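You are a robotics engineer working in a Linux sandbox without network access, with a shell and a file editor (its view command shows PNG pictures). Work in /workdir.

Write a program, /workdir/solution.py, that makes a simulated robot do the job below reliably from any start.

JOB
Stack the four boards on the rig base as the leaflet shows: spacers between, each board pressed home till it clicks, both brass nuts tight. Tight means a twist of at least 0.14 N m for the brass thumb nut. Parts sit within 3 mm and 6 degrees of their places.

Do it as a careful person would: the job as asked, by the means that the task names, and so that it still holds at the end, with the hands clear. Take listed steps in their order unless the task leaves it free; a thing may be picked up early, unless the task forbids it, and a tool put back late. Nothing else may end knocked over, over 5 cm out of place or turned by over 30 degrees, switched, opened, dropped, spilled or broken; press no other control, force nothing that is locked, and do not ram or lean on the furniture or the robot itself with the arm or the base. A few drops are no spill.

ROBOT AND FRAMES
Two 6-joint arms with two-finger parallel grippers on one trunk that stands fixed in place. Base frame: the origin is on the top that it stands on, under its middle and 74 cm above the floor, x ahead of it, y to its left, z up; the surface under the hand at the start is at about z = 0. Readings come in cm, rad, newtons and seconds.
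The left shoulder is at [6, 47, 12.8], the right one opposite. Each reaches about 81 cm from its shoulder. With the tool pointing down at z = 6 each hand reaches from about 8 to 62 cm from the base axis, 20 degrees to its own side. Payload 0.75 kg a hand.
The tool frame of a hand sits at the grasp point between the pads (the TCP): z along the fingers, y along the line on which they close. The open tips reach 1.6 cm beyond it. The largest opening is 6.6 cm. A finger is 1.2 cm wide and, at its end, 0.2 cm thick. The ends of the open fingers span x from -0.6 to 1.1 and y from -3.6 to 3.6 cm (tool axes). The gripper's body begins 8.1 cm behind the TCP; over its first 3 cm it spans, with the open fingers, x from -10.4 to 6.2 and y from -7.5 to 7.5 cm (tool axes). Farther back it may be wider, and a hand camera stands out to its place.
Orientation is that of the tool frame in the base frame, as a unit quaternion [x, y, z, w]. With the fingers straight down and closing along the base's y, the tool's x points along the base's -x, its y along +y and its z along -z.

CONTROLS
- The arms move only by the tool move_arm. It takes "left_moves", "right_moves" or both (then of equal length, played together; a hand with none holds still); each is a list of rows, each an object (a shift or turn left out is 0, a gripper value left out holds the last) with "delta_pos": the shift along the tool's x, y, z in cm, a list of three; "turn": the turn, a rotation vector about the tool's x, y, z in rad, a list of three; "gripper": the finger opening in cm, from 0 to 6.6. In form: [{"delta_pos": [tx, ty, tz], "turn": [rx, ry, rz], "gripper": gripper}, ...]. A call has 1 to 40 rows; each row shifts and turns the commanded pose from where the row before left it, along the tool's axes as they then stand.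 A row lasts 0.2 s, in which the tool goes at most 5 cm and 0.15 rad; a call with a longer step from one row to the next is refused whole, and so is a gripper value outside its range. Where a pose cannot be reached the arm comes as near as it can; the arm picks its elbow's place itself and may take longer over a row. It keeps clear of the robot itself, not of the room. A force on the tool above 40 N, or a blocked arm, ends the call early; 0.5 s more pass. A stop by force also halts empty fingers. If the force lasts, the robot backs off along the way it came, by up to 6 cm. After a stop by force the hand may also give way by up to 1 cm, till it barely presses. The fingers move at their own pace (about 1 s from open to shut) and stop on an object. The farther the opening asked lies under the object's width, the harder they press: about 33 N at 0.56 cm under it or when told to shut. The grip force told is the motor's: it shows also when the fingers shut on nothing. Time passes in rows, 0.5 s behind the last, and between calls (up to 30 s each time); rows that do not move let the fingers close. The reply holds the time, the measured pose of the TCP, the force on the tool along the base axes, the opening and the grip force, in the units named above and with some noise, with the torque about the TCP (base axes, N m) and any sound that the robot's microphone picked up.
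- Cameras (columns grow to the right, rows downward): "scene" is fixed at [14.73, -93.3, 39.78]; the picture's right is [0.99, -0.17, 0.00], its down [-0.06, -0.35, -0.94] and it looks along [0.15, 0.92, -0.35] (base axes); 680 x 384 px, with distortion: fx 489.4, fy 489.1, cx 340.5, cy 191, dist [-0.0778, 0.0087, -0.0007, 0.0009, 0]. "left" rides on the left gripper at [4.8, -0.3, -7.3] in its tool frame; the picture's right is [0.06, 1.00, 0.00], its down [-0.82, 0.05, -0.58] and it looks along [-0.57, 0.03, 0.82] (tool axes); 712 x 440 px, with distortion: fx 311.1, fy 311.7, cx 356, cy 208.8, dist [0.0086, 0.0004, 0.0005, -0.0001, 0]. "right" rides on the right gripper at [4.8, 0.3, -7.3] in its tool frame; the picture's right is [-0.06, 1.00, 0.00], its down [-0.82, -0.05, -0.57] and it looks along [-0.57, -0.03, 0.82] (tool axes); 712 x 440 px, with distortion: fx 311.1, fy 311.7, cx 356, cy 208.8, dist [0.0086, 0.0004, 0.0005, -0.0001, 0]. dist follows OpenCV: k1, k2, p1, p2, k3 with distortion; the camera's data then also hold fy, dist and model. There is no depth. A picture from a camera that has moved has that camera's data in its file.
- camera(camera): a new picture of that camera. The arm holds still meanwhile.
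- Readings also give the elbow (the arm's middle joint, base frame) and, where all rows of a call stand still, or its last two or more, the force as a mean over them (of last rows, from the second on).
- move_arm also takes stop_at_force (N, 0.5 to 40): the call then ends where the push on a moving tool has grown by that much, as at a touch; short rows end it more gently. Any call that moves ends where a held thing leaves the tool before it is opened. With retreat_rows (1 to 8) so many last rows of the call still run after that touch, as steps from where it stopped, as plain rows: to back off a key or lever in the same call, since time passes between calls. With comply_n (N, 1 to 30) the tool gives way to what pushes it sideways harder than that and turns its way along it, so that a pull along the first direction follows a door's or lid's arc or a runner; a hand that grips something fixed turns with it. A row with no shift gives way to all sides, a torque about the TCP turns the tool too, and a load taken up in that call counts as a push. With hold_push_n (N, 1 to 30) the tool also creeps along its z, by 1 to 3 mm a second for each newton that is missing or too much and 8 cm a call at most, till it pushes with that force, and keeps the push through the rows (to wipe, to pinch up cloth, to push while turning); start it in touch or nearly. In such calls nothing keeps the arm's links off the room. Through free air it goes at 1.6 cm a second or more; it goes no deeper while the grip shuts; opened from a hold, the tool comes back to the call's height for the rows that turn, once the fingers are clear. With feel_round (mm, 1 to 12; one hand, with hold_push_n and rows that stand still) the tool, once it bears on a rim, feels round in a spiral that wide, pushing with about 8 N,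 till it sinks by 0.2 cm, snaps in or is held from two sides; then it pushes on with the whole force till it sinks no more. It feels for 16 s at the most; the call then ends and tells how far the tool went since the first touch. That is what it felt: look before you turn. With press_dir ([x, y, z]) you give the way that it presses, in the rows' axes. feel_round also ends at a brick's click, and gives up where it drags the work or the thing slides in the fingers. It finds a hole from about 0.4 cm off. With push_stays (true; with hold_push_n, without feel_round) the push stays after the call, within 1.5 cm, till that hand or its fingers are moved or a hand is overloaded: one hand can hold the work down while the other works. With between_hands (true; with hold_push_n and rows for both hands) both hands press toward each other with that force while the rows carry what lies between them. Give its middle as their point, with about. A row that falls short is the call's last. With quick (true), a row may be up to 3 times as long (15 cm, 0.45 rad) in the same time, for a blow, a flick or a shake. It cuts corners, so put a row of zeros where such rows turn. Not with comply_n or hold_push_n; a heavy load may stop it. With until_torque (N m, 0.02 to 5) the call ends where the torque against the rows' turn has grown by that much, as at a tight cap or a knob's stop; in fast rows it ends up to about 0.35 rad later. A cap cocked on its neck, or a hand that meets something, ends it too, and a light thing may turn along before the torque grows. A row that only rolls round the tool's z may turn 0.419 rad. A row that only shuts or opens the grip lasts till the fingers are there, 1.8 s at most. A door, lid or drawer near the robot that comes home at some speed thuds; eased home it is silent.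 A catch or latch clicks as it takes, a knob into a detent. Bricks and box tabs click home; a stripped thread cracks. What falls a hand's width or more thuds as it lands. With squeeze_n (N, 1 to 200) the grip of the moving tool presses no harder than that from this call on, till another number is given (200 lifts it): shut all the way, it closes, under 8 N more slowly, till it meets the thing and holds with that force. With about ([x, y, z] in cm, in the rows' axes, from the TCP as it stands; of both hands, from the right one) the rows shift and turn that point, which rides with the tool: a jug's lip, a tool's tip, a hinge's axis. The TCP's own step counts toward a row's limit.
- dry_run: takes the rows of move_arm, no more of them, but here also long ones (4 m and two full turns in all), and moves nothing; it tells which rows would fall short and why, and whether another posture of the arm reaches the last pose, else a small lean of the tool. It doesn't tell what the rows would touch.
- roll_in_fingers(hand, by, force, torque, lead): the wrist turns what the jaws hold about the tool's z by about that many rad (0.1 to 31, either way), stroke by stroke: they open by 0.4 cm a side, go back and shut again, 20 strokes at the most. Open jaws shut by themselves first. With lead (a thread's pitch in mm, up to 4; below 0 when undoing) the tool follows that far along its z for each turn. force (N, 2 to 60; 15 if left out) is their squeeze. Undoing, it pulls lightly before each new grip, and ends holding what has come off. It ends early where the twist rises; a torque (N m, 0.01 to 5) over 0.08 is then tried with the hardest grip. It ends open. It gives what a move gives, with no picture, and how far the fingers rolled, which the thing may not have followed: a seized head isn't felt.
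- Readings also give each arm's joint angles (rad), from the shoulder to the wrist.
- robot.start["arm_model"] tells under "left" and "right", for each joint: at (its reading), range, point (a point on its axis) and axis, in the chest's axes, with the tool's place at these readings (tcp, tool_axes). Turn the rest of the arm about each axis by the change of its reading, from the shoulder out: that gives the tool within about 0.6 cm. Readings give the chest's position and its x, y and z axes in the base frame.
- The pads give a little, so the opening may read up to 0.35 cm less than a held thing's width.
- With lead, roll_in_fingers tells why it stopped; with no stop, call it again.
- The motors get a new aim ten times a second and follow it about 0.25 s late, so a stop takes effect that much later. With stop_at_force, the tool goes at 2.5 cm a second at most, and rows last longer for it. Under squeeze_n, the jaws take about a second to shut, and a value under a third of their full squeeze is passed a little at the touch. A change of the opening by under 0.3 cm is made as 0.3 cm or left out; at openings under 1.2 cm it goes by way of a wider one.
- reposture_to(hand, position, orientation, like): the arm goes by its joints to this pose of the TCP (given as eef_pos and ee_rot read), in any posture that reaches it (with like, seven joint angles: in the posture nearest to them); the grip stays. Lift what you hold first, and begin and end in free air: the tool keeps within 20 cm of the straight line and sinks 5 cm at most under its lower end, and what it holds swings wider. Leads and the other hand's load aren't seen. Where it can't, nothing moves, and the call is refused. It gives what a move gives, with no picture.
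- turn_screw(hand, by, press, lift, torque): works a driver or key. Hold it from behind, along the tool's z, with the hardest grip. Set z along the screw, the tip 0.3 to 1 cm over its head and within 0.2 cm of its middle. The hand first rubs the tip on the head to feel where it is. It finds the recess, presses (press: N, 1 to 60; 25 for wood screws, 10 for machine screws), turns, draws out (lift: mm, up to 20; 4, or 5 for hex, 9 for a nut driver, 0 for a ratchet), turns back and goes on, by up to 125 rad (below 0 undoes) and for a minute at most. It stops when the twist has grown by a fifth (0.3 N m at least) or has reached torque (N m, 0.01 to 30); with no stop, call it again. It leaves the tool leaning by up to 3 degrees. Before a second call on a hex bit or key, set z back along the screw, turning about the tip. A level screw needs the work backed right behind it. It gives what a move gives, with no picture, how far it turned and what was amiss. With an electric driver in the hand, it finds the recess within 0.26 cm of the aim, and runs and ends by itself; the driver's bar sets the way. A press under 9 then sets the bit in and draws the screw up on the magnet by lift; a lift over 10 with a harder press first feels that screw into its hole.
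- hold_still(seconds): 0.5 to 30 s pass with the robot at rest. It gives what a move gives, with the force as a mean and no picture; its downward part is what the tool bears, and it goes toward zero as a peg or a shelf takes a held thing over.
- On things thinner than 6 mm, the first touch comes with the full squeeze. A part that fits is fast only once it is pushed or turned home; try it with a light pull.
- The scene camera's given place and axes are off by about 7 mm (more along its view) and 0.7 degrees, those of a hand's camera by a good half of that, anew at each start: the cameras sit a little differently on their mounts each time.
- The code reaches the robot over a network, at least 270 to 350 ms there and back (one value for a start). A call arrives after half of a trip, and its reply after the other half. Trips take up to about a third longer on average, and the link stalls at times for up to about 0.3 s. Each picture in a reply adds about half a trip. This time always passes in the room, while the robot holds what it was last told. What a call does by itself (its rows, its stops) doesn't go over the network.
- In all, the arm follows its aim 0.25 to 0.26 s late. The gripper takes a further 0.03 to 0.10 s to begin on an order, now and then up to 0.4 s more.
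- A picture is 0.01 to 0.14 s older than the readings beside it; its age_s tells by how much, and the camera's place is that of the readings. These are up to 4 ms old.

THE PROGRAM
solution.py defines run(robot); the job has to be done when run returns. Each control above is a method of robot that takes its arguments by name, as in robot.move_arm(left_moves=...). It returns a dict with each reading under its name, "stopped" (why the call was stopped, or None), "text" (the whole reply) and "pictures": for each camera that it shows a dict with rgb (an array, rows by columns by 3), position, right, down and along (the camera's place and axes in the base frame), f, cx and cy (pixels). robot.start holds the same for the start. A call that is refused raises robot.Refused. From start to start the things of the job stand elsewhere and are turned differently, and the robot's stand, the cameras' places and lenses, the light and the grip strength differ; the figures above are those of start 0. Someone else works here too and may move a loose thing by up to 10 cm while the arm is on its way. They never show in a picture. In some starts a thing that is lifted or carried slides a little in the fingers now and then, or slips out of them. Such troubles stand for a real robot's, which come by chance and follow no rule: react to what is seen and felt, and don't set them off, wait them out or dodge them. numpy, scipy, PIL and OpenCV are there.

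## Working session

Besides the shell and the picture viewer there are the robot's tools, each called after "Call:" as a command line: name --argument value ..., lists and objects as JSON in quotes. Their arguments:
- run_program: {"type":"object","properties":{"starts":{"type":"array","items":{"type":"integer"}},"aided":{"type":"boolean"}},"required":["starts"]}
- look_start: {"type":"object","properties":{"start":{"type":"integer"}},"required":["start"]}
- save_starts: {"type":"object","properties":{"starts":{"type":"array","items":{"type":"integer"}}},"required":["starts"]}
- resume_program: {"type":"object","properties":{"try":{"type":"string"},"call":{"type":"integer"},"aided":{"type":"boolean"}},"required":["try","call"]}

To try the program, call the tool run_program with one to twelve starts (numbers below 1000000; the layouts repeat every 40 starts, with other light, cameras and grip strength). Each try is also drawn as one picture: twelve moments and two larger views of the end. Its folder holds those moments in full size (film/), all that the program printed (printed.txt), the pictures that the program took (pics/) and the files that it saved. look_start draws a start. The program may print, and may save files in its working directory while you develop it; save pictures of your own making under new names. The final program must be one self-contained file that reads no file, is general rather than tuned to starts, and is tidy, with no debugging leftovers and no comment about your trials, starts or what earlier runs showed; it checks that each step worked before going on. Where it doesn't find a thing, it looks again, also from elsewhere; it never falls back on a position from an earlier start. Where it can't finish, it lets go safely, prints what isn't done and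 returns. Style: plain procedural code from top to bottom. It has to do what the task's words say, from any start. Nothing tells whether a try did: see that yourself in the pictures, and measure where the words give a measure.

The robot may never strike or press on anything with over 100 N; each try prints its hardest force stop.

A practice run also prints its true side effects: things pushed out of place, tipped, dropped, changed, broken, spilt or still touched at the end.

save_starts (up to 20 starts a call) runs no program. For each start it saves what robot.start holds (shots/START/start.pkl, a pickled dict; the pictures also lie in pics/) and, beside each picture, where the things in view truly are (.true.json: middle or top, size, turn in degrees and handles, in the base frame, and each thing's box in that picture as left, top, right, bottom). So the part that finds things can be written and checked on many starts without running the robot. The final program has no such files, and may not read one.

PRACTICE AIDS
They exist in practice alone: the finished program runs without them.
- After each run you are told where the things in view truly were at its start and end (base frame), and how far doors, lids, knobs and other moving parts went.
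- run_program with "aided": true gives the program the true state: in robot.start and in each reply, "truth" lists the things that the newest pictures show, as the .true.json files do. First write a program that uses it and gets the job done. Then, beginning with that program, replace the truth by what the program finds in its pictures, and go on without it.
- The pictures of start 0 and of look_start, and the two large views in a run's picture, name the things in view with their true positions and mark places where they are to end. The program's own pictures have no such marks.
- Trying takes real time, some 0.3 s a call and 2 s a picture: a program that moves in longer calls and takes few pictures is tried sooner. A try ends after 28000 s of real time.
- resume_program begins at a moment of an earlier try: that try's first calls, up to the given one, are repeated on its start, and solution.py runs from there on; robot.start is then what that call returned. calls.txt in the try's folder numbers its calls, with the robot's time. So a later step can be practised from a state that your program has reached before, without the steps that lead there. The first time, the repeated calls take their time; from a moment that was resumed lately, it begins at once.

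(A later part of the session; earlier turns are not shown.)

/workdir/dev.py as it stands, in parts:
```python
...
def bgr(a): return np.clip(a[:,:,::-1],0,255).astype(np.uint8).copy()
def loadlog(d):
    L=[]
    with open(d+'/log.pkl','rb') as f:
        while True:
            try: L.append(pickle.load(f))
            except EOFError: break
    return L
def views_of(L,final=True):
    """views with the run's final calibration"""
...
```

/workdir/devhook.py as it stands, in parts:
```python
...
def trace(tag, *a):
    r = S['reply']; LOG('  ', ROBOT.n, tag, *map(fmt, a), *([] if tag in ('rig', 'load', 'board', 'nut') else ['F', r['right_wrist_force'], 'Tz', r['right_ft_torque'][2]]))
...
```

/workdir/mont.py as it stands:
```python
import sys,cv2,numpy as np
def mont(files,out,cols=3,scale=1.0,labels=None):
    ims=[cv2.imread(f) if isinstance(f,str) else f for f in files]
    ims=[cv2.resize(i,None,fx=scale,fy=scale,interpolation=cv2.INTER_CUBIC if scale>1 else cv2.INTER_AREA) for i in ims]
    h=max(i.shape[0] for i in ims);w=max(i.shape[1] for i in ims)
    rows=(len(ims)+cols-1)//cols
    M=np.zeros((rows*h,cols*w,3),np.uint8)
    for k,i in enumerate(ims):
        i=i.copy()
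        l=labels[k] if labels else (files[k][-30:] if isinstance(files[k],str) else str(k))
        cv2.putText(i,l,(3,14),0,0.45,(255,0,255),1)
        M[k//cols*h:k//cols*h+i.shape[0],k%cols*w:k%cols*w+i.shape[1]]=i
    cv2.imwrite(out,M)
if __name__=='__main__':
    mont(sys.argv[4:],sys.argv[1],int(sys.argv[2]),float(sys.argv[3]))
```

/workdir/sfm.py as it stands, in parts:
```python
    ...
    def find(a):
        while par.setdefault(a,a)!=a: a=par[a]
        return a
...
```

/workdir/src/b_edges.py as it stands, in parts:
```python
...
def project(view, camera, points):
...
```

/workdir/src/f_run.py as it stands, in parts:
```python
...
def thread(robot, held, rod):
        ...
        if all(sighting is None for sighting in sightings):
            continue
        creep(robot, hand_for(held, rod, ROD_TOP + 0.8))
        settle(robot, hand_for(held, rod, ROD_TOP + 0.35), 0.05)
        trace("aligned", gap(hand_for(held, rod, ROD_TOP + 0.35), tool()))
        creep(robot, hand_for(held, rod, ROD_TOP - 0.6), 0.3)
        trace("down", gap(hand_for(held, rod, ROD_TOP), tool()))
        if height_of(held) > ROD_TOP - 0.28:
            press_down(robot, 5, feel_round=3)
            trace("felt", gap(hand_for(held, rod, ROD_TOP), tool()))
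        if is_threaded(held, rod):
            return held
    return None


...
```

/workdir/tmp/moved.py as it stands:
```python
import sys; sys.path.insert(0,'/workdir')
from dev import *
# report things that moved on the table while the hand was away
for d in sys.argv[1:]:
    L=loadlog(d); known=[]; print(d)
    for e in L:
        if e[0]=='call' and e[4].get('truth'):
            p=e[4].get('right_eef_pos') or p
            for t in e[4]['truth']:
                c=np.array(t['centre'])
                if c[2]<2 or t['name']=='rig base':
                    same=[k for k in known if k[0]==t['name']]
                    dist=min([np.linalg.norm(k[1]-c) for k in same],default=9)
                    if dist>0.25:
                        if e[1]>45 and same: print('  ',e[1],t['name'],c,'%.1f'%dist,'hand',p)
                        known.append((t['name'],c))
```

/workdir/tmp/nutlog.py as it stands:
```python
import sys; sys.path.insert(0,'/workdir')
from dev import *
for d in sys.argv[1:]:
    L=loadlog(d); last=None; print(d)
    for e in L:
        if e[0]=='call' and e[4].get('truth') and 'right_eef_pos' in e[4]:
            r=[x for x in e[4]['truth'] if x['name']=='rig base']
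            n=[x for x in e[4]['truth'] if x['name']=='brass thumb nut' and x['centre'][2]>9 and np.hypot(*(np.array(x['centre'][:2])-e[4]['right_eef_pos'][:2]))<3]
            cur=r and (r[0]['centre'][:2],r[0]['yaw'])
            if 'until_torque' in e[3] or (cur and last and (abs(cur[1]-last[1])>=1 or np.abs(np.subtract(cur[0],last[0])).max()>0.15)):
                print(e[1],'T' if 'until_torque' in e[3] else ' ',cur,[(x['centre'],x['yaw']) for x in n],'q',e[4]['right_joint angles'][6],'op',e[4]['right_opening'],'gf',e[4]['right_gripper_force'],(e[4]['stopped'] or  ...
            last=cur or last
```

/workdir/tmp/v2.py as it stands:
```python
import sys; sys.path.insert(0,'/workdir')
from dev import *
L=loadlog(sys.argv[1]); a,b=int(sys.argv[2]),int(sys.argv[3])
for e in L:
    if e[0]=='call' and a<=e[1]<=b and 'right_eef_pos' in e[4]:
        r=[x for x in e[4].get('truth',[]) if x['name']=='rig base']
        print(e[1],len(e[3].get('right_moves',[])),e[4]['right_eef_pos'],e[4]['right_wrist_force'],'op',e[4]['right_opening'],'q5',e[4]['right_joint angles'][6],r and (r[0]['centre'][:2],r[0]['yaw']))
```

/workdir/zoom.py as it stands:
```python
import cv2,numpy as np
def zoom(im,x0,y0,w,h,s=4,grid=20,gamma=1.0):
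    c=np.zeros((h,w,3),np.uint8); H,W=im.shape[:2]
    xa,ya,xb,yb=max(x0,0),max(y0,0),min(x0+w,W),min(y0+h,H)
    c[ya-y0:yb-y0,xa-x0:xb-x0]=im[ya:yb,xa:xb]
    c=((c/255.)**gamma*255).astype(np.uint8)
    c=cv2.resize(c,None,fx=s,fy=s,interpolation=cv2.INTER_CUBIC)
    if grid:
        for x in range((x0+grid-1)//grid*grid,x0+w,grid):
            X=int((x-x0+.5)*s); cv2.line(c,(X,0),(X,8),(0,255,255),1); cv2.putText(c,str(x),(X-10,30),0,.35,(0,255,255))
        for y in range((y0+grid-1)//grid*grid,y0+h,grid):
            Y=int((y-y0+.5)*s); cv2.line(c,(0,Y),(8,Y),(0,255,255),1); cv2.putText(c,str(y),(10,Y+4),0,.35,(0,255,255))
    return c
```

```bash
cd /workdir && cat > tmp/ins.py <<'E'
import sys,re,glob
import numpy as np
tot=0;fail=0
for d in sorted(sum([glob.glob(a) for a in sys.argv[1:]],[])):
    lines=open(d+'/trace.txt').read().split('\n'); cur=''
    for i,l in enumerate(lines):
        if 'put_' in l and ' t ' in l: cur=l.split()[1]+' '+l.split()[2]
        if ' aligned ' in l: al=l
        if ' down [' in l:
            v=np.array(re.search(r'\[(.*?)\]',l).group(1).split(),float); tot+=1
            if v[2]<3.8:
                fail+=1; a=np.array(re.search(r'\[(.*?)\]',al).group(1).split(),float)
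                nx=[x for x in lines[i+1:i+3] if ' felt ' in x]
                print(d[-8:],l.split()[0],cur,'al',a[:3],'down',v[:3],re.search(r'F (\[.*?\])',l).group(1),'| felt',nx and re.search(r'\[(.*?)\] F (\[.*?\])',nx[0]).groups())
print(tot,fail)
E
python3 tmp/ins.py 'runs/016*' 'runs/018*'; grep -h "LOST\|thud" runs/018*/trace.txt | cut -c1-150; grep -l "LOST" runs/018*/trace.txt; python3 tmp/moved.py runs/018* | cut -c1-100 | awk '{if(/^runs/)n=0; if(n++<7)print}'
```

```text
6_start0 209 put_spacer 1 al [-1.  -2.8 -1.3] down [-1.9 -2.2 -0.4] [-2.1, -1.1, 10.9] | felt ('-0.6 -0.7 43.7  0.3  0.1 -0.4', '[-1.8, -1.2, 0.8]')
6_start1 53 put_spacer -1 al [0.2 0.8 0.4] down [-2.4 -1.9  0.8] [2.0, 1.3, 13.8] | felt ('-0.1  0.8 77.4 -3.8  3.8 -0.3', '[-2.0, 0.2, 3.5]')
6_start1 105 put_board green al [-0.6  1.1  0.8] down [-1.1  1.  -0.9] [0.2, -0.2, 12.7] | felt (' 1.3 -1.6 55.5 -3.6  3.5  0.6', '[0.3, 0.5, 0.2]')
6_start1 416 put_nut 1 al [-0.   0.1  1.1] down [-3.5 -2.8  1.8] [3.6, 4.5, 9.5] | felt ('-1.  -0.3  6.8 -0.6  1.4  0.9', '[-3.5, -2.9, -2.7]')
6_start3 243 put_spacer 1 al [ 0.4 -0.2  0.7] down [-1.2 -2.9  0.1] [0.7, 0.8, 11.4] | felt (' 0.   0.8 43.1 -2.3  3.4 -0.8', '[-2.0, -2.1, -0.2]')
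6_start3 266 put_board blue al [-1.9 -1.8 -1.2] down [-2.3 -3.4 -1.3] [2.0, 2.0, 16.8] | felt (' 1.1 -0.6 26.  -0.2  0.5 -0.4', '[0.6, 0.4, 1.0]')
6_start3 299 put_spacer -1 al [ 0.3  0.5 -0.3] down [-0.7 -1.9  0.3] [-1.0, -2.3, 14.1] | felt (' 0.2  0.3 26.2 -0.7  0.3 -1.5', '[-8.1, 1.0, 7.5]')
_start14 231 put_spacer -1 al [-0.8 -0.2  0.1] down [-2.4 -1.9 -0.1] [3.2, -0.1, 14.3] | felt (' 0.2  0.8 26.8 -1.4  3.3 -0.1', '[-1.2, -0.9, 2.7]')
_start14 249 put_spacer 1 al [0.2 0.3 0. ] down [-0.9 -2.4 -0.1] [2.0, 3.8, 13.6] | felt ('-0.  -0.2 26.4 -0.2 -0.4  0.3', '[0.7, 0.3, 3.0]')
_start19 56 put_spacer 1 al [ 0.2 -0.3 -0.2] down [-1.1 -0.8  2.2] [2.2, 0.0, 5.8] | felt ('-0.5 -0.1 77.8 -1.4  0.6 -3.4', '[3.5, 15.6, 8.6]')
8_start2 66 put_spacer 1 al [0.3 0.2 1.3] down [-1.  -0.1  3.2] [0.4, 0.9, 3.9] | felt []
_start25 89 put_board green al [-0.1 -0.   0.5] down [ 0.5 -0.   0.1] [-4.9, -4.0, 8.1] | felt (' 1.3 -0.1  5.7  0.  -0.2  0.3', '[1.2, 0.6, 0.9]')
_start25 147 put_board red al [0.4 0.5 0. ] down [-0.6  0.2  0.3] [1.3, 0.2, 11.3] | felt ('-0.   1.1 40.3 -0.4  0.1 -0.3', '[0.8, 1.0, 2.5]')
_start27 46 put_spacer -1 al [-0.5 -0.2 -0.1] down [-2.  -1.4 -0. ] [3.8, 2.3, 12.0] | felt ('-0.2 -0.2 51.3  0.4  0.2  0.3', '[1.0, -0.9, 5.0]')
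_start35 148 put_board red al [-0.4 -0.7  0.6] down [-3.1 -3.  -1. ] [4.7, 1.8, 15.3] | felt (' 0.5  0.  40.2  0.6  0.3  0.3', '[2.7, 2.6, 2.5]')
_start35 212 put_board blue al [-0.6 -0.7  0.9] down [-0.7 -0.7 -0.1] [-1.1, -0.1, 14.2] | felt (' 0.4  0.5 24.9  0.4 -0.4 -0.2', '[-2.2, -2.6, -0.2]')
_start35 258 put_spacer 1 al [0.7 0.3 0.4] down [-0.6 -0.8  2.6] [0.6, 0.7, 6.9] | felt ('-1.4 -0.7 28.1  0.5 -0.7  0.3', '[-4.9, -6.7, 5.3]')
_start36 206 put_board blue al [ 0.3 -0.4 -0.2] down [-0.1 -1.9 -0.9] [-3.0, -2.6, 13.9] | felt ('-0.1  1.2 24.4 -3.1  2.6 -0.3', '[-0.5, 0.4, 1.7]')
_start36 280 put_board white al [0.  0.9 0.3] down [-2.6 -1.1 -1.2] [-0.2, -1.8, 16.5] | felt ('-0.8  0.3  6.8 -0.3  1.2 -0.1', '[-0.3, -0.7, 2.6]')
8_start4 49 put_spacer -1 al [ 0.9 -0.9 -0. ] down [-3.4 -0.1  0.7] [1.4, 0.9, 12.2] | felt (' 0.3 -0.1 14.2 -0.6  1.3 -1. ', '[-1.3, -1.2, -0.3]')
8_start9 160 put_spacer -1 al [-0.4 -0.5 -1. ] down [-2.5 -1.1  0.5] [-0.6, -1.6, 13.1] | felt ('-1.2 -0.4 44.4  0.4  0.1 -0.1', '[1.0, 0.7, 3.8]')
8_start9 180 put_spacer 1 al [ 0.8 -0.4 -0.4] down [-0.6 -2.5  0.2] [0.1, 0.8, 9.9] | felt (' 0.2  0.9 43.9 -1.   0.6 -0.9', '[2.2, 2.3, 2.1]')
120 22
   363 LOST [ 23.6  -26.27   4.71] F [-1.4, -1.2, 0.0] Tz -0.03
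runs/018_start14/trace.txt
runs/018_start14
   363 brass thumb nut [ 23.  -25.8   1. ] 1.0 hand [23.79, -26.08, 4.67]
runs/018_start17
runs/018_start19
   61 rig base [ 35.3 -12.9   4.8] 0.9 hand [36.52, -10.53, 10.67]
runs/018_start2
   80 green rig board [ 50.2 -40.2   1.1] 3.6 hand [47.4, -39.66, 3.82]
   81 green rig board [ 53.1 -40.1   1.1] 2.9 hand [47.39, -39.55, 3.67]
   83 green rig board [ 50.9 -40.5   1.1] 0.8 hand [46.95, -43.71, 7.41]
runs/018_start25
runs/018_start27
   68 green rig board [ 44.4 -31.    1.1] 5.5 hand [45.9, -27.55, 8.37]
   69 green rig board [ 44.1 -33.7   1.1] 2.7 hand [45.9, -27.55, 8.37]
runs/018_start35
   457 rig base [ 35.5 -21.4   4.8] 0.6 hand [35.93, -18.6, 10.73]
runs/018_start36
   441 rig base [ 30.3 -21.7   4.8] 0.4 hand [30.17, -17.48, 11.07]
runs/018_start4
runs/018_start5
runs/018_start6
runs/018_start9
```

```bash
cd /workdir && cat > tmp/v6.py <<'E'
import sys; sys.path.insert(0,'/workdir')
from dev import *
for d in sorted(glob.glob('runs/01[68]*')):
    L=loadlog(d); C=[e for e in L if e[0]=='call']
    for i,e in enumerate(C):
        if 'feel_round' in e[3]:
            t=e[4]['text']; j=t.find('felt'); 
            print(d[-7:],e[1],'%.0fs'%(e[4]['clock']-C[i-1][4]['clock']),bool(e[4]['stopped']),' '.join(l for l in t.split('\n') if not l.startswith(('left','right_','clock','chest','truth')))[:230] if not e[4]['stopped'] or i<110 else '')
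E
python3 tmp/v6.py
```

```text
_start0 210 6s True 
_start1 54 13s False right joints allow a turn about the tool's z of: [2.443, -3.665] the right tool went since the first touch: [-0.23, -0.28, -7.65]
_start1 106 7s True right joints allow a turn about the tool's z of: [0.698, -5.236] the right tool went since the first touch: [-0.22, 0.22, -5.61] stopped in row 3 (right hand): it sank and bears again, or is held from two sides; the commanded pose
_start1 417 14s True 
_start3 244 10s True 
_start3 267 6s True 
_start3 300 20s False right joints allow a turn about the tool's z of: [2.269, -3.665] the right tool went since the first touch: [-0.03, -0.06, -0.01]
start14 232 10s True 
start14 250 6s True 
start19 57 22s False right joints allow a turn about the tool's z of: [2.094, -3.84] the right tool went since the first touch: [-0.02, -0.13, -0.01]
start25 90 4s True right joints allow a turn about the tool's z of: [3.665, -2.269] the right tool went since the first touch: [-0.08, -0.01, -0.57] stopped in row 3 (right hand): it sank and bears again, or is held from two sides; the commanded pos
start25 148 7s True 
start27 47 12s False right joints allow a turn about the tool's z of: [2.269, -3.665] the right tool went since the first touch: [-0.17, -0.14, -5.13]
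start35 149 14s True 
start35 213 8s True 
start35 259 19s False right joints allow a turn about the tool's z of: [2.094, -3.84] the right tool went since the first touch: [0.06, 0.02, -0.06]
start36 207 9s True 
start36 281 3s True 
_start4 50 10s True right joints allow a turn about the tool's z of: [2.443, -3.491] the right tool went since the first touch: [-0.37, -0.02, -1.36] stopped in row 3 (right hand): it sank and bears again, or is held from two sides; the commanded pos
_start9 161 9s True 
_start9 181 13s True 
```

```bash
cd /workdir && python3 tmp/v2.py runs/018_start19 55 61; python3 tmp/v2.py runs/018_start14 356 366;  sed -n '/put_nut -1/,$p' runs/018_start35/trace.txt | grep -v " nut \| grip \| rolled " | cut -c1-75 | awk '/inch/{printf "%s:%s ", $3,$4; next}{print}'; python3 tmp/nutlog.py runs/018_start35 | cut -c1-140
```

```text
55 2 [35.39, -8.59, 11.95] [6.4, 8.3, -0.7] op 1.03 q5 0.895 ([35.5, -12.0], -90.0)
56 8 [35.52, -8.54, 11.35] [2.2, 0.0, 5.8] op 1.03 q5 0.897 ([35.5, -12.0], -90.0)
57 3 [35.5, -8.64, 3.8] [3.5, 15.6, 8.6] op 1.03 q5 0.829 ([35.5, -12.0], -90.0)
58 2 [35.5, -8.66, 3.81] [-4.8, 3.2, 11.6] op 1.03 q5 0.901 ([35.5, -12.0], -90.0)
60 1 [35.61, -8.98, 3.72] [-2.0, 6.7, 13.6] op 2.13 q5 0.908 ([35.5, -12.0], -90.0)
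61 6 [36.52, -10.53, 10.67] [-1.1, -1.2, -5.1] op 2.24 q5 0.911 ([35.3, -12.9], -88.0)
356 5 [34.74, -25.87, 15.17] [-0.8, 0.3, -5.8] op 3.48 q5 2.525 ([35.5, -22.0], -90.0)
357 28 [25.41, -25.53, 7.02] [0.4, 1.6, 4.1] op 3.76 q5 0.243 ([35.5, -22.0], -90.0)
359 3 [24.0, -26.13, 3.97] [1.6, 1.4, 3.7] op 3.76 q5 0.267 ([35.5, -22.0], -90.0)
360 2 [23.83, -26.16, 3.67] [1.6, 1.3, 3.2] op 3.76 q5 0.269 ([35.5, -22.0], -90.0)
361 3 [23.89, -26.09, 2.12] [1.5, 1.9, 3.5] op 3.76 q5 0.269 ([35.5, -22.0], -90.0)
362 1 [23.8, -26.14, 2.04] [-0.4, -0.1, 3.0] op 2.24 q5 0.269 ([35.5, -22.0], -90.0)
363 4 [23.79, -26.08, 4.67] [-1.4, -1.2, 0.0] op 0.0 q5 0.258 ([35.5, -22.0], -90.0)
364 12 [20.67, -26.61, 24.12] [2.6, -0.4, -4.3] op 6.6 q5 1.012 []
366 4 [24.17, -34.06, 24.02] [4.2, 4.6, 4.5] op 6.6 q5 0.679 []
296 put_nut -1 t 558.6
   306 load 0.83 44 [0.3 1.  0.7 0.1 1.2 0. ]
   306 rig 0.98 82 [ 0.8  0.2  0.5 -0.  -0.   0.1]
   311 aligned [ 1.1 -0.2  0.8 -0.1 -0.3 -0. ] F [7.5, 5.2, -0.5] Tz 0.02
   312 down [-0.   0.4  6.  -0.   0.1 -0.1] F [0.2, 0.0, 2.7] Tz 0.04
   312 seated [-0.   0.4  0.5 -0.   0.1 -0.1] F [0.2, 0.0, 2.7] Tz 0.04
313 tighten -1 t 586.0
-2.71:0.00 -2.67:-0.03 -2.70:-0.04 -2.67:0.04 -2.71:0.02 -2.67:-0.01 -2.72:-0.02 -2.68:0.00 -2.71:0.00 -2.67:-0.04 -2.70:-0.04 -2.66:-0.02 -2.70:-0.04 -2.67:-0.02   ! 367 move_arm None stopped in row 26 (right hand): the torque grew by th
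1.82:0.25 1.85:0.28 1.90:0.21 1.94:0.24 1.98:0.20 374 put_nut 1 t 730.0
   382 load 0.76 39 [ 0.2  1.2  0.6  0.3  1.3 -0. ]
   382 rig 0.96 80 [ 1.2  0.1  0.   0.  -0.   0.6]
   385 aligned [-0.1  0.4  0.1  0.  -0.2  0. ] F [7.0, 6.6, -0.4] Tz -0.06
   386 down [ 0.4 -0.1  5.4 -0.4  0.2 -0.2] F [3.2, 1.8, 4.7] Tz 0.05
   386 seated [ 0.4 -0.1 -0.1 -0.4  0.2 -0.2] F [3.2, 1.8, 4.7] Tz 0.05
387 tighten 1 t 752.5
-2.70:0.00 -2.67:0.02 -2.68:-0.08 -2.65:-0.01 -2.72:0.06 -2.67:0.01 -2.71:0.01 -2.67:-0.01 -2.72:0.04 -2.67:-0.03 -2.71:0.06 -2.67:0.06 -2.71:-0.07 -2.67:-0.01   ! 442 move_arm None stopped in row 30 (right hand): the torque grew by th
2.67:0.04 2.71:0.06 2.76:-0.03 2.79:0.02 -2.70:0.10 -2.66:0.13 -2.61:-0.11 -2.58:-0.04   ! 457 move_arm None stopped in row 7 (right hand): the held thing left th
-2.65:0.16 -2.62:0.19 -2.58:0.23 -2.54:0.24 -2.50:0.30 -2.46:0.23 end 473
runs/018_start35
322 T ([35.5, -22.0], -90.0) [([34.9, -26.2, 9.9], 69.0)] q 2.747 op 2.3 gf 24.0 
329 T ([35.6, -22.0], -90.0) [([35.0, -26.2, 9.8], 106.0)] q 2.742 op 2.22 gf 24.2 
336 T ([35.6, -22.0], -90.0) [([35.0, -26.2, 9.7], 150.0)] q 2.752 op 2.22 gf 24.1 
343 T ([35.6, -22.0], -90.0) [([35.1, -26.2, 9.7], -166.0)] q 2.751 op 2.22 gf 24.6 
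349   ([35.6, -22.0], -89.0) [([35.1, -26.2, 9.7], -167.0)] q -2.707 op 2.22 gf 24.1 
351 T ([35.6, -22.0], -89.0) [([35.1, -26.2, 9.6], -120.0)] q 2.751 op 2.22 gf 23.8 
360 T ([35.6, -22.0], -89.0) [([35.1, -26.2, 9.5], -75.0)] q 2.742 op 2.22 gf 24.1 
367 T ([35.6, -22.0], -89.0) [([35.1, -26.2, 9.5], 27.0)] q 1.796 op 2.22 gf 24.0 26 (right hand): the torque grew by the amoun
396 T ([35.6, -21.9], -89.0) [([34.9, -17.8, 9.9], -43.0)] q 2.747 op 2.38 gf 24.3 
405 T ([35.6, -21.9], -89.0) [([34.9, -17.8, 9.8], 4.0)] q 2.745 op 2.38 gf 23.8 
412 T ([35.6, -21.9], -89.0) [([34.9, -17.7, 9.7], 50.0)] q 2.749 op 2.38 gf 23.9 
420 T ([35.6, -21.9], -89.0) [([34.9, -17.7, 9.7], 96.0)] q 2.745 op 2.38 gf 23.9 
427 T ([35.6, -21.9], -89.0) [([35.0, -17.7, 9.6], 142.0)] q 2.752 op 2.38 gf 24.6 
434 T ([35.6, -21.9], -89.0) [([35.0, -17.7, 9.5], -172.0)] q 2.742 op 2.38 gf 23.8 
442 T ([35.5, -21.8], -90.0) [([34.9, -17.6, 9.5], -90.0)] q 2.641 op 2.22 gf 24.2 30 (right hand): the torque grew by the amoun
457 T ([35.5, -21.4], -86.0) [([34.7, -17.2, 9.5], -86.0)] q -1.503 op 0.0 gf 18.9 7 (right hand): the held thing left the tool;
459   ([35.6, -21.3], -71.0) [([33.6, -17.5, 9.5], -71.0)] q -2.726 op 3.59 gf 1.5 
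461   ([35.5, -21.2], -69.0) [([33.4, -17.5, 9.5], -69.0)] q -2.7 op 3.51 gf 0.2 
```

```bash
cd /workdir && python3 tmp/v2.py runs/018_start35 438 461 | cut -c1-120; for s in 36 14; do sed -n '/put_nut -1/,$p' runs/018_start$s/trace.txt | grep "inch\|!" | cut -c1-75 | awk '/inch/{printf "%s:%s ", $3,$4; next}{print "STOP"}'; echo; python3 tmp/nutlog.py runs/018_start$s | cut -c1-110; done; python3 - <<'E'
import sys; sys.path.insert(0,'/workdir')
from dev import *
L=loadlog('runs/018_start14'); V=views_of(L,final=False)
ims=[]
for v in V:
    if v['n'] in (358,365,367): 
        u=project(v,v['camera'],np.array([23.,-25.8,1]))
        im=cv2.getRectSubPix(bgr(v['rgb']),(160,120),tuple(map(float,u))); ims.append(cv2.resize(im,None,fx=2.6,fy=2.6,interpolation=cv2.INTER_CUBIC))
cv2.imwrite('tmp/o.png',np.hstack(ims))
print([t for e in L if e[0]=='call' and e[1]==365 for t in e[4]['truth'] if 'brass' in t['name']])
E
```

```text
438 2 [34.72, -17.69, 10.72] [-4.2, -2.4, 0.8] op 3.47 q5 -2.742 ([35.6, -21.9], -89.0)
439 5 [34.79, -17.84, 10.7] [-6.2, -5.2, 0.3] op 2.38 q5 -2.742 ([35.6, -21.9], -89.0)
440 4 [34.83, -17.82, 10.69] [-0.2, -0.8, 10.6] op 2.38 q5 -2.707 ([35.6, -21.9], -89.0)
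441 4 [34.88, -17.8, 10.7] [-3.7, -6.1, 7.3] op 2.34 q5 -2.67 ([35.6, -21.9], -89.0)
442 30 [34.91, -17.18, 10.6] [-1.7, 0.9, 0.2] op 2.22 q5 2.641 ([35.5, -21.8], -90.0)
443 4 [34.92, -17.15, 10.59] [1.4, 0.8, 5.0] op 2.22 q5 2.67 ([35.5, -21.8], -90.0)
444 4 [34.98, -17.12, 10.6] [2.0, 1.3, 5.7] op 2.18 q5 2.705 ([35.5, -21.8], -90.0)
445 4 [35.05, -17.08, 10.61] [-1.2, 0.7, 0.8] op 2.11 q5 2.756 ([35.5, -21.8], -90.0)
446 4 [35.1, -17.04, 10.61] [-0.7, -0.4, 0.4] op 2.07 q5 2.789 ([35.5, -21.8], -90.0)
447 2 [34.75, -17.36, 10.64] [-3.4, -3.5, -3.4] op 3.47 q5 2.789 ([35.5, -21.8], -90.0)
448 16 [34.78, -17.35, 10.7] [-2.0, 0.0, -1.7] op 3.47 q5 -2.731 ([35.5, -21.8], -90.0)
450 2 [34.86, -17.79, 11.02] [7.1, 7.1, 0.5] op 3.47 q5 -2.751 ([35.5, -21.8], -90.0)
451 2 [34.67, -17.59, 10.93] [-4.9, -5.7, -1.5] op 3.47 q5 -2.733 ([35.5, -21.8], -90.0)
452 5 [34.81, -17.69, 10.93] [-2.0, -2.5, 0.0] op 2.42 q5 -2.73 ([35.5, -21.8], -90.0)
453 4 [34.84, -17.68, 10.92] [2.0, -0.6, 10.0] op 2.42 q5 -2.704 ([35.5, -21.8], -90.0)
454 4 [34.85, -17.66, 10.94] [-0.3, -2.3, 7.7] op 2.38 q5 -2.662 ([35.5, -21.8], -90.0)
455 4 [34.91, -17.68, 10.9] [0.9, 0.0, 7.6] op 2.38 q5 -2.611 ([35.5, -21.8], -90.0)
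456 4 [34.95, -17.68, 10.9] [-3.1, -2.8, 4.8] op 2.34 q5 -2.578 ([35.5, -21.8], -90.0)
457 29 [35.93, -18.6, 10.73] [-0.8, -0.5, -0.1] op 0.0 q5 -1.503 ([35.5, -21.4], -86.0)
458 2 [35.64, -18.83, 10.77] [-1.8, -1.3, -4.5] op 3.51 q5 -1.508 ([35.5, -21.4], -86.0)
459 6 [35.81, -18.66, 11.05] [3.3, 3.7, -1.3] op 3.59 q5 -2.726 ([35.6, -21.3], -71.0)
461 3 [33.65, -17.16, 11.44] [7.3, 7.5, 0.0] op 3.51 q5 -2.7 ([35.5, -21.2], -69.0)
-2.71:0.00 -2.68:0.04 -2.71:0.00 -2.66:-0.03 -2.70:0.00 -2.67:-0.01 -2.71:0.00 -2.67:0.03 -2.70:0.02 -2.66:-0.00 -2.70:-0.03 -2.66:-0.03 -2.69:-0.00 -2.65:0.02 STOP
2.25:0.35 2.30:0.49 -2.69:0.00 -2.65:-0.01 -2.70:-0.02 -2.66:0.00 -2.71:-0.03 -2.67:-0.01 -2.72:0.05 -2.67:-0.03 -2.71:0.00 -2.66:0.00 -2.70:0.01 -2.67:0.02 -2.71:-0.01 -2.67:-0.01 STOP
2.44:0.36 2.48:0.40 
runs/018_start36
313 T ([30.5, -22.0], -90.0) [([29.9, -26.2, 9.9], 4.0)] q 2.759 op 2.35 gf 32.6 
320 T ([30.5, -22.0], -90.0) [([29.9, -26.2, 9.8], 53.0)] q 2.747 op 2.34 gf 33.1 
327 T ([30.5, -22.0], -90.0) [([29.9, -26.2, 9.7], 109.0)] q 2.738 op 2.21 gf 33.0 
334 T ([30.5, -22.0], -90.0) [([29.9, -26.2, 9.7], 155.0)] q 2.756 op 2.21 gf 32.8 
343 T ([30.5, -22.0], -90.0) [([29.9, -26.2, 9.6], -160.0)] q 2.756 op 2.21 gf 33.0 
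352 T ([30.5, -22.0], -90.0) [([29.9, -26.2, 9.5], -114.0)] q 2.74 op 2.21 gf 32.6 
361 T ([30.5, -22.0], -90.0) [([29.9, -26.2, 9.5], -39.0)] q 2.25 op 2.24 gf 32.1 27 (right hand): the torque 
396 T ([30.5, -22.0], -90.0) [([29.9, -17.8, 9.9], 120.0)] q 2.745 op 2.21 gf 33.2 
404 T ([30.5, -21.9], -90.0) [([29.9, -17.7, 9.8], 165.0)] q 2.745 op 2.21 gf 32.5 
412 T ([30.4, -21.9], -91.0) [([29.9, -17.7, 9.7], -150.0)] q 2.749 op 2.21 gf 33.1 
420 T ([30.4, -21.9], -91.0) [([29.9, -17.7, 9.7], -105.0)] q 2.747 op 2.21 gf 33.4 
427 T ([30.4, -21.9], -91.0) [([29.9, -17.6, 9.6], -60.0)] q 2.74 op 2.22 gf 33.0 
434 T ([30.4, -21.8], -91.0) [([29.9, -17.6, 9.5], -15.0)] q 2.747 op 2.21 gf 32.8 
441 T ([30.3, -21.7], -93.0) [([29.9, -17.5, 9.5], 50.0)] q 2.428 op 2.22 gf 32.8 29 (right hand): the torque 
-2.71:0.00 -2.66:-0.03 -2.70:0.08 -2.67:0.03 -2.70:-0.02 -2.66:0.04 -2.71:0.02 -2.67:0.01 -2.70:-0.03 -2.66:-0.04 -2.71:-0.01 -2.67:-0.01 -2.71:-0.01 -2.67:-0.01 STOP
2.35:0.23 2.39:0.23 2.44:0.24 2.48:0.26 2.52:0.17 STOP

runs/018_start14
301 T ([35.5, -22.0], -90.0) [([34.9, -26.2, 9.9], 63.0)] q 2.744 op 2.2 gf 28.0 
309 T ([35.5, -22.0], -90.0) [([34.9, -26.2, 9.8], 108.0)] q 2.756 op 2.2 gf 28.3 
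318 T ([35.5, -22.0], -90.0) [([34.9, -26.2, 9.7], 153.0)] q 2.747 op 2.24 gf 28.0 
325 T ([35.5, -22.0], -90.0) [([34.9, -26.2, 9.7], -163.0)] q 2.752 op 2.2 gf 28.0 
335 T ([35.5, -22.0], -90.0) [([34.9, -26.2, 9.6], -117.0)] q 2.747 op 2.2 gf 28.2 
342 T ([35.5, -22.0], -90.0) [([34.9, -26.2, 9.5], -72.0)] q 2.744 op 2.2 gf 27.2 
349 T ([35.5, -22.0], -90.0) [([35.0, -26.2, 9.5], 1.0)] q 2.334 op 2.24 gf 28.4 29 (right hand): the torque g
[{'name': 'brass thumb nut', 'centre': [35.0, -26.2, 9.5], 'size': [2.3, 2.3, 1.7], 'yaw': 1.0, 'tilt': 0, 'foot_top_z': [8.6, 10.3]}, {'name': 'brass thumb nut', 'centre': [23.0, -25.8, 1.0], 'size': [2.3, 2.3, 1.7], 'yaw': -146.0, 'tilt': 52, 'foot_top_z': [-0.4, 2.4]}]
```

View /workdir/tmp/o.png

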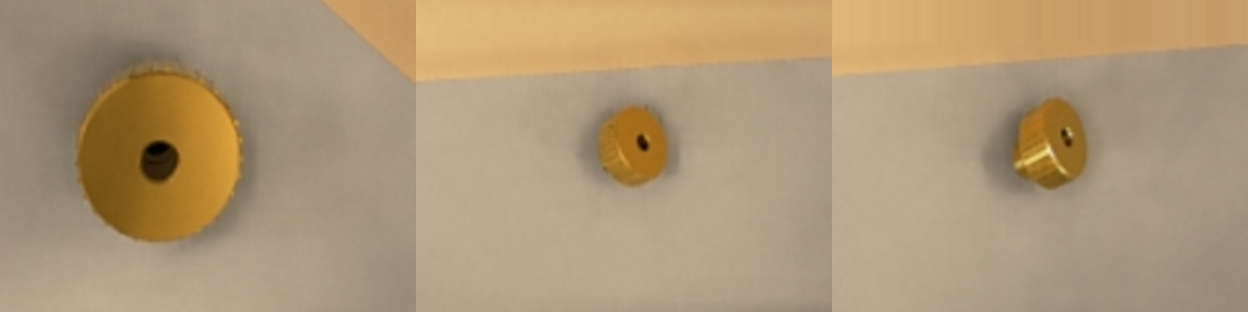

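```bash
cd /workdir && wc -l src/*.py devhook.py dev.py mk.sh && cat mk.sh && cat devhook.py && cat src/a_geom.py
```

```text
  132 src/a_geom.py
  126 src/b_edges.py
  333 src/c_move.py
  104 src/d_find.py
  182 src/e_job.py
  189 src/f_run.py
   68 devhook.py
   33 dev.py
    3 mk.sh
 1170 total
#!/bin/bash
# mk.sh exp.py : build solution.py = src + dev hooks + experiment
cat /workdir/src/*.py /workdir/devhook.py $1 > /workdir/solution.py; python3 -c "import ast;ast.parse(open('/workdir/solution.py').read())"

# ---- development hooks (never part of the final file)
import pickle, time, traceback, copy
np.set_printoptions(suppress=True, linewidth=200, precision=2)
class Spy:
    def __init__(self, robot):
        self._r = robot; self.start = robot.start; self.Refused = robot.Refused; self.n = 0; self.truth = robot.start.get('truth')
    def __getattr__(self, name):
        def call(**k):
            r = getattr(self._r, name)(**k)
            if name != 'dry_run': self.n += 1
            if isinstance(r, dict):
                if r.get('truth'): self.truth = r['truth']
                dump('call', self.n, name, k, {a: b for a, b in r.items() if a != 'pictures'})
                if r.get('heard') or r.get('stopped'): LOG('  !', self.n, name, r.get('heard'), (r.get('stopped') or '')[:110], r.get('right_opening'))
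            return r
        return call
def dump(*a):
    with open('log.pkl', 'ab') as f: pickle.dump(a, f)
def LOG(*a):
    with open('trace.txt', 'a') as f: print(*a, file=f)
def fmt(x):
    if isinstance(x, np.ndarray) and x.shape == (6,): return str((x * [10, 10, 10, 57, 57, 57]).round(1))
    if isinstance(x, (float, np.floating)): return '%.2f' % x
    return str(x)
def trace(tag, *a):
    r = S['reply']; LOG('  ', ROBOT.n, tag, *map(fmt, a), *([] if tag in ('rig', 'load', 'board', 'nut') else ['F', r['right_wrist_force'], 'Tz', r['right_ft_torque'][2]]))
_look = look
def look(robot):
    v = _look(robot); w = dict(v); w['rgb'] = cv2.imencode('.png', v['rgb'].astype(np.uint8))[1]; w.pop('clear')
    dump('view', robot.n, w, S.get('tag'), {k: v for k, v in S.items() if k not in ('reply', 'sightings')}); return v
def snap(robot):
    dump('state', robot.n, {k: v for k, v in S.items() if k != 'reply'})
def tie(robot):
    t = truths(robot, 'rig base')
    if t: t = t[0]; S['own'] = S['rig'] @ inverse(flat(*t['centre'][:2], np.radians(t['yaw'] + 90)))
def own(p): return carry(S['own'], p)
def truths(robot, name): return [t for t in robot.truth or [] if t['name'] == name]
def tagged(name):
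    f = globals()[name]
    def g(robot, *a, **k):
        old = S.get('tag'); S['tag'] = name
        if name == 'survey' and 'own' not in S: tie(robot)
        if name.startswith('put_') or name == 'tighten': snap(robot); LOG(robot.n, name, *a, 't', S['reply']['clock'])
        try: return f(robot, *a, **k)
        finally: S['tag'] = old
    globals()[name] = g
for _n in ('calibrate', 'survey', 'pick', 'thread', 'put_spacer', 'put_board', 'put_nut', 'tighten'): tagged(_n)
def restore(robot, run, n):
    global ROBOT
    robot = ROBOT = Spy(robot); robot.n = n; S.update(load=None, clicks=0)
    with open(f'/workdir/runs/{run}/log.pkl', 'rb') as f:
        while True:
            try: e = pickle.load(f)
            except EOFError: break
            if e[1] > n: break
            if e[0] == 'state': S.update(e[2])
            if e[0] == 'view': S.update(e[4])
            if e[0] == 'call' and 'right_eef_pos' in e[4]: last = e[4]
            if e[0] == 'call' and e[4].get('truth'): robot.truth = e[4]['truth']
    note(last); S.setdefault('aim', S['q'].copy()); snap(robot); return robot
_run = run
def run(robot):
    global ROBOT
    robot = ROBOT = Spy(robot)
    try: _run(robot)
    except Exception: LOG(traceback.format_exc()); print(traceback.format_exc()[-120:])
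    snap(robot); LOG('end', robot.n)
"""Stack four boards with spacers on the rig base and tighten the two brass nuts (right arm, hand camera).

Lengths are in cm. Poses are 4 x 4 matrices. A "read" pose is what the motors report; a "true" pose is
that reading corrected by the calibration, which the program fits to its pictures of the rig.
"""
import cv2
import numpy as np
from scipy.optimize import least_squares
from scipy.spatial.transform import Rotation

# The parts. Their own x points from the short header to the long one, y along the board, z up.
ORDER = ["green", "red", "blue", "white"]
PLATE_HALF, PLATE_TOP = (4.6, 6.9), 1.2
RIG_HALF, RIG_TOP = (3.4, 5.8), 1.96
SCREW_AT, SCREW_R = (2.945, 5.345, 2.03), 0.226
HOLE_X, HOLE_Y, HOLE_R, RING_R = -0.6, 4.2, 0.285, 0.525
ROD_TOP, THREAD_TOP = 9.6, 9.05
BOARD_HALF, BOARD_THICK, BOARD_LYING, HEADER_HIGH = (2.8, 5.0), 0.16, 1.26, 1.05
ROUND = {"spacer": dict(r=0.6, bore=0.26, high=1.5, hem=0.0), "nut": dict(r=1.27, bore=0.27, high=1.7, hem=0.78)}
LEVEL = ROUND["spacer"]["high"] + BOARD_THICK

# The hand and the arm.
TIP, OPEN = 1.6, 6.6
FINGER = np.array([[0.92, 0, 1.53], [0.92, 0.16, 1.53], [-0.09, 0, 1.53], [2.23, 3.52, -5.5], [-2.9, 0.7, -5.5]])  # its hull
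SAFE = 14.0  # at this height the hand and its load clear the rods
JOINTS = [0, 1, 3, 4, 5, 6]
FRICTION = np.array([5, 10, 8, 2, 3, 5]) / 1000  # how far each joint trails its command, in rad
# How large the calibration's numbers may be: joint offsets, the camera's shift and turn on its mount, joint sag.
NUMBER_SPREAD = np.r_[1e-6, 0.012, 0.012, [0.035] * 3, [0.4] * 3, [0.008] * 3, 1e-6, 0.005, 0.005, 0.04, 0.03, 1e-6]
X, Y, Z = np.eye(3)

# Turning a nut: the hand's height, how much lower it aims in order to hold the rig down, and the wrist's swing each way.
NUT_GRIP_HEIGHT, NUT_PUSH, SWING = 10.95, 0.7, 2.75
SNUG, TIGHT = 0.12, 0.17  # twists in N m beyond the wrist's friction

S = {}  # what is known of this run: readings, calibration, the rig and the parts


class Failed(Exception):
    """A step that could not be done."""


class Lost(Exception):
    """The part that the hand held has left it."""


# ---------------------------------------------------------------- poses

def rot(vector):
    return cv2.Rodrigues(np.array(vector, float))[0]


def rotvec(matrix):
    skew = np.array([matrix[2, 1] - matrix[1, 2], matrix[0, 2] - matrix[2, 0], matrix[1, 0] - matrix[0, 1]]) / 2
    sine, cosine = np.linalg.norm(skew), (np.trace(matrix) - 1) / 2
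    if cosine < -0.99:
        return cv2.Rodrigues(np.ascontiguousarray(matrix))[0].ravel()
    return skew * (np.arctan2(sine, cosine) / sine if sine > 1e-12 else 1.0)


def pose(position=(0, 0, 0), axes=np.eye(3)):
    result = np.eye(4)
    result[:3, :3], result[:3, 3] = axes, position
    return result


def inverse(T):
    return pose(-T[:3, :3].T @ T[:3, 3], T[:3, :3].T)


def carry(T, points):
    return np.asarray(points, float) @ T[:3, :3].T + T[:3, 3]


def nudge(T, step):
    """T shifted by step[:3] and turned about its own origin by step[3:], both along the outer axes."""
    return pose(T[:3, 3] + step[:3], rot(step[3:]) @ T[:3, :3])


def gap(goal, T):
    """The step by which nudge takes T to goal."""
    return np.r_[goal[:3, 3] - T[:3, 3], rotvec(goal[:3, :3] @ T[:3, :3].T)]


def lifted(T, height):
    return pose(T[:3, 3] + height * Z, T[:3, :3])


def flat(x, y, yaw, z=0.0):
    return pose([x, y, z], rot(yaw * Z))


def yaw_of(T):
    return np.arctan2(T[1, 0], T[0, 0])


def wrap(angle):
    return (angle + np.pi) % (2 * np.pi) - np.pi


def hand(position, yaw=0.0, lean=0.0):
    """A tool pose with the fingers down, the camera looking toward yaw, the fingers leant that way by lean."""
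    return pose(position, rot(yaw * Z) @ rot((np.pi - lean) * Y))


# ---------------------------------------------------------------- the arm's model

def chain(q):
    """The joints' axes and points, and the read tool pose, at the six joint angles q."""
    model, T, axes, points = S["arm"], S["chest"], [], []
    for j, angle in zip(JOINTS, q):
        axis, point = np.array(model["axis"][j]) / np.linalg.norm(model["axis"][j]), np.array(model["point"][j])
        axes.append(T[:3, :3] @ axis)
        points.append(carry(T, point))
        turn = rot(axis * (angle - model["at"][j]))
        T = T @ pose(point - turn @ point, turn)
    u, _, vt = np.linalg.svd(np.array(model["tool_axes"]).T)
    return np.array(axes), np.array(points), T @ pose(model["tcp"], u @ vt)


def jacobian(q):
    axes, points, tool = chain(q)
    return np.vstack([np.cross(axes, tool[:3, 3] - points).T, axes.T])


def link_data(q):
    """The joints' axes and points, and a measure of the torque that the arm's weight puts on each."""
    axes, points, tool = chain(q)
    masses = [(points[2], 0.7, 2), (points[3], 0.6, 3), (carry(tool, [-0.7, 0, -12]), 1.0, 6)]
    load = [sum(mass * np.cross(place - points[j], -Z) @ axes[j] for place, mass, joints in masses if j < joints)
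            for j in range(6)]
    return axes, points, np.array(load) / 50
```

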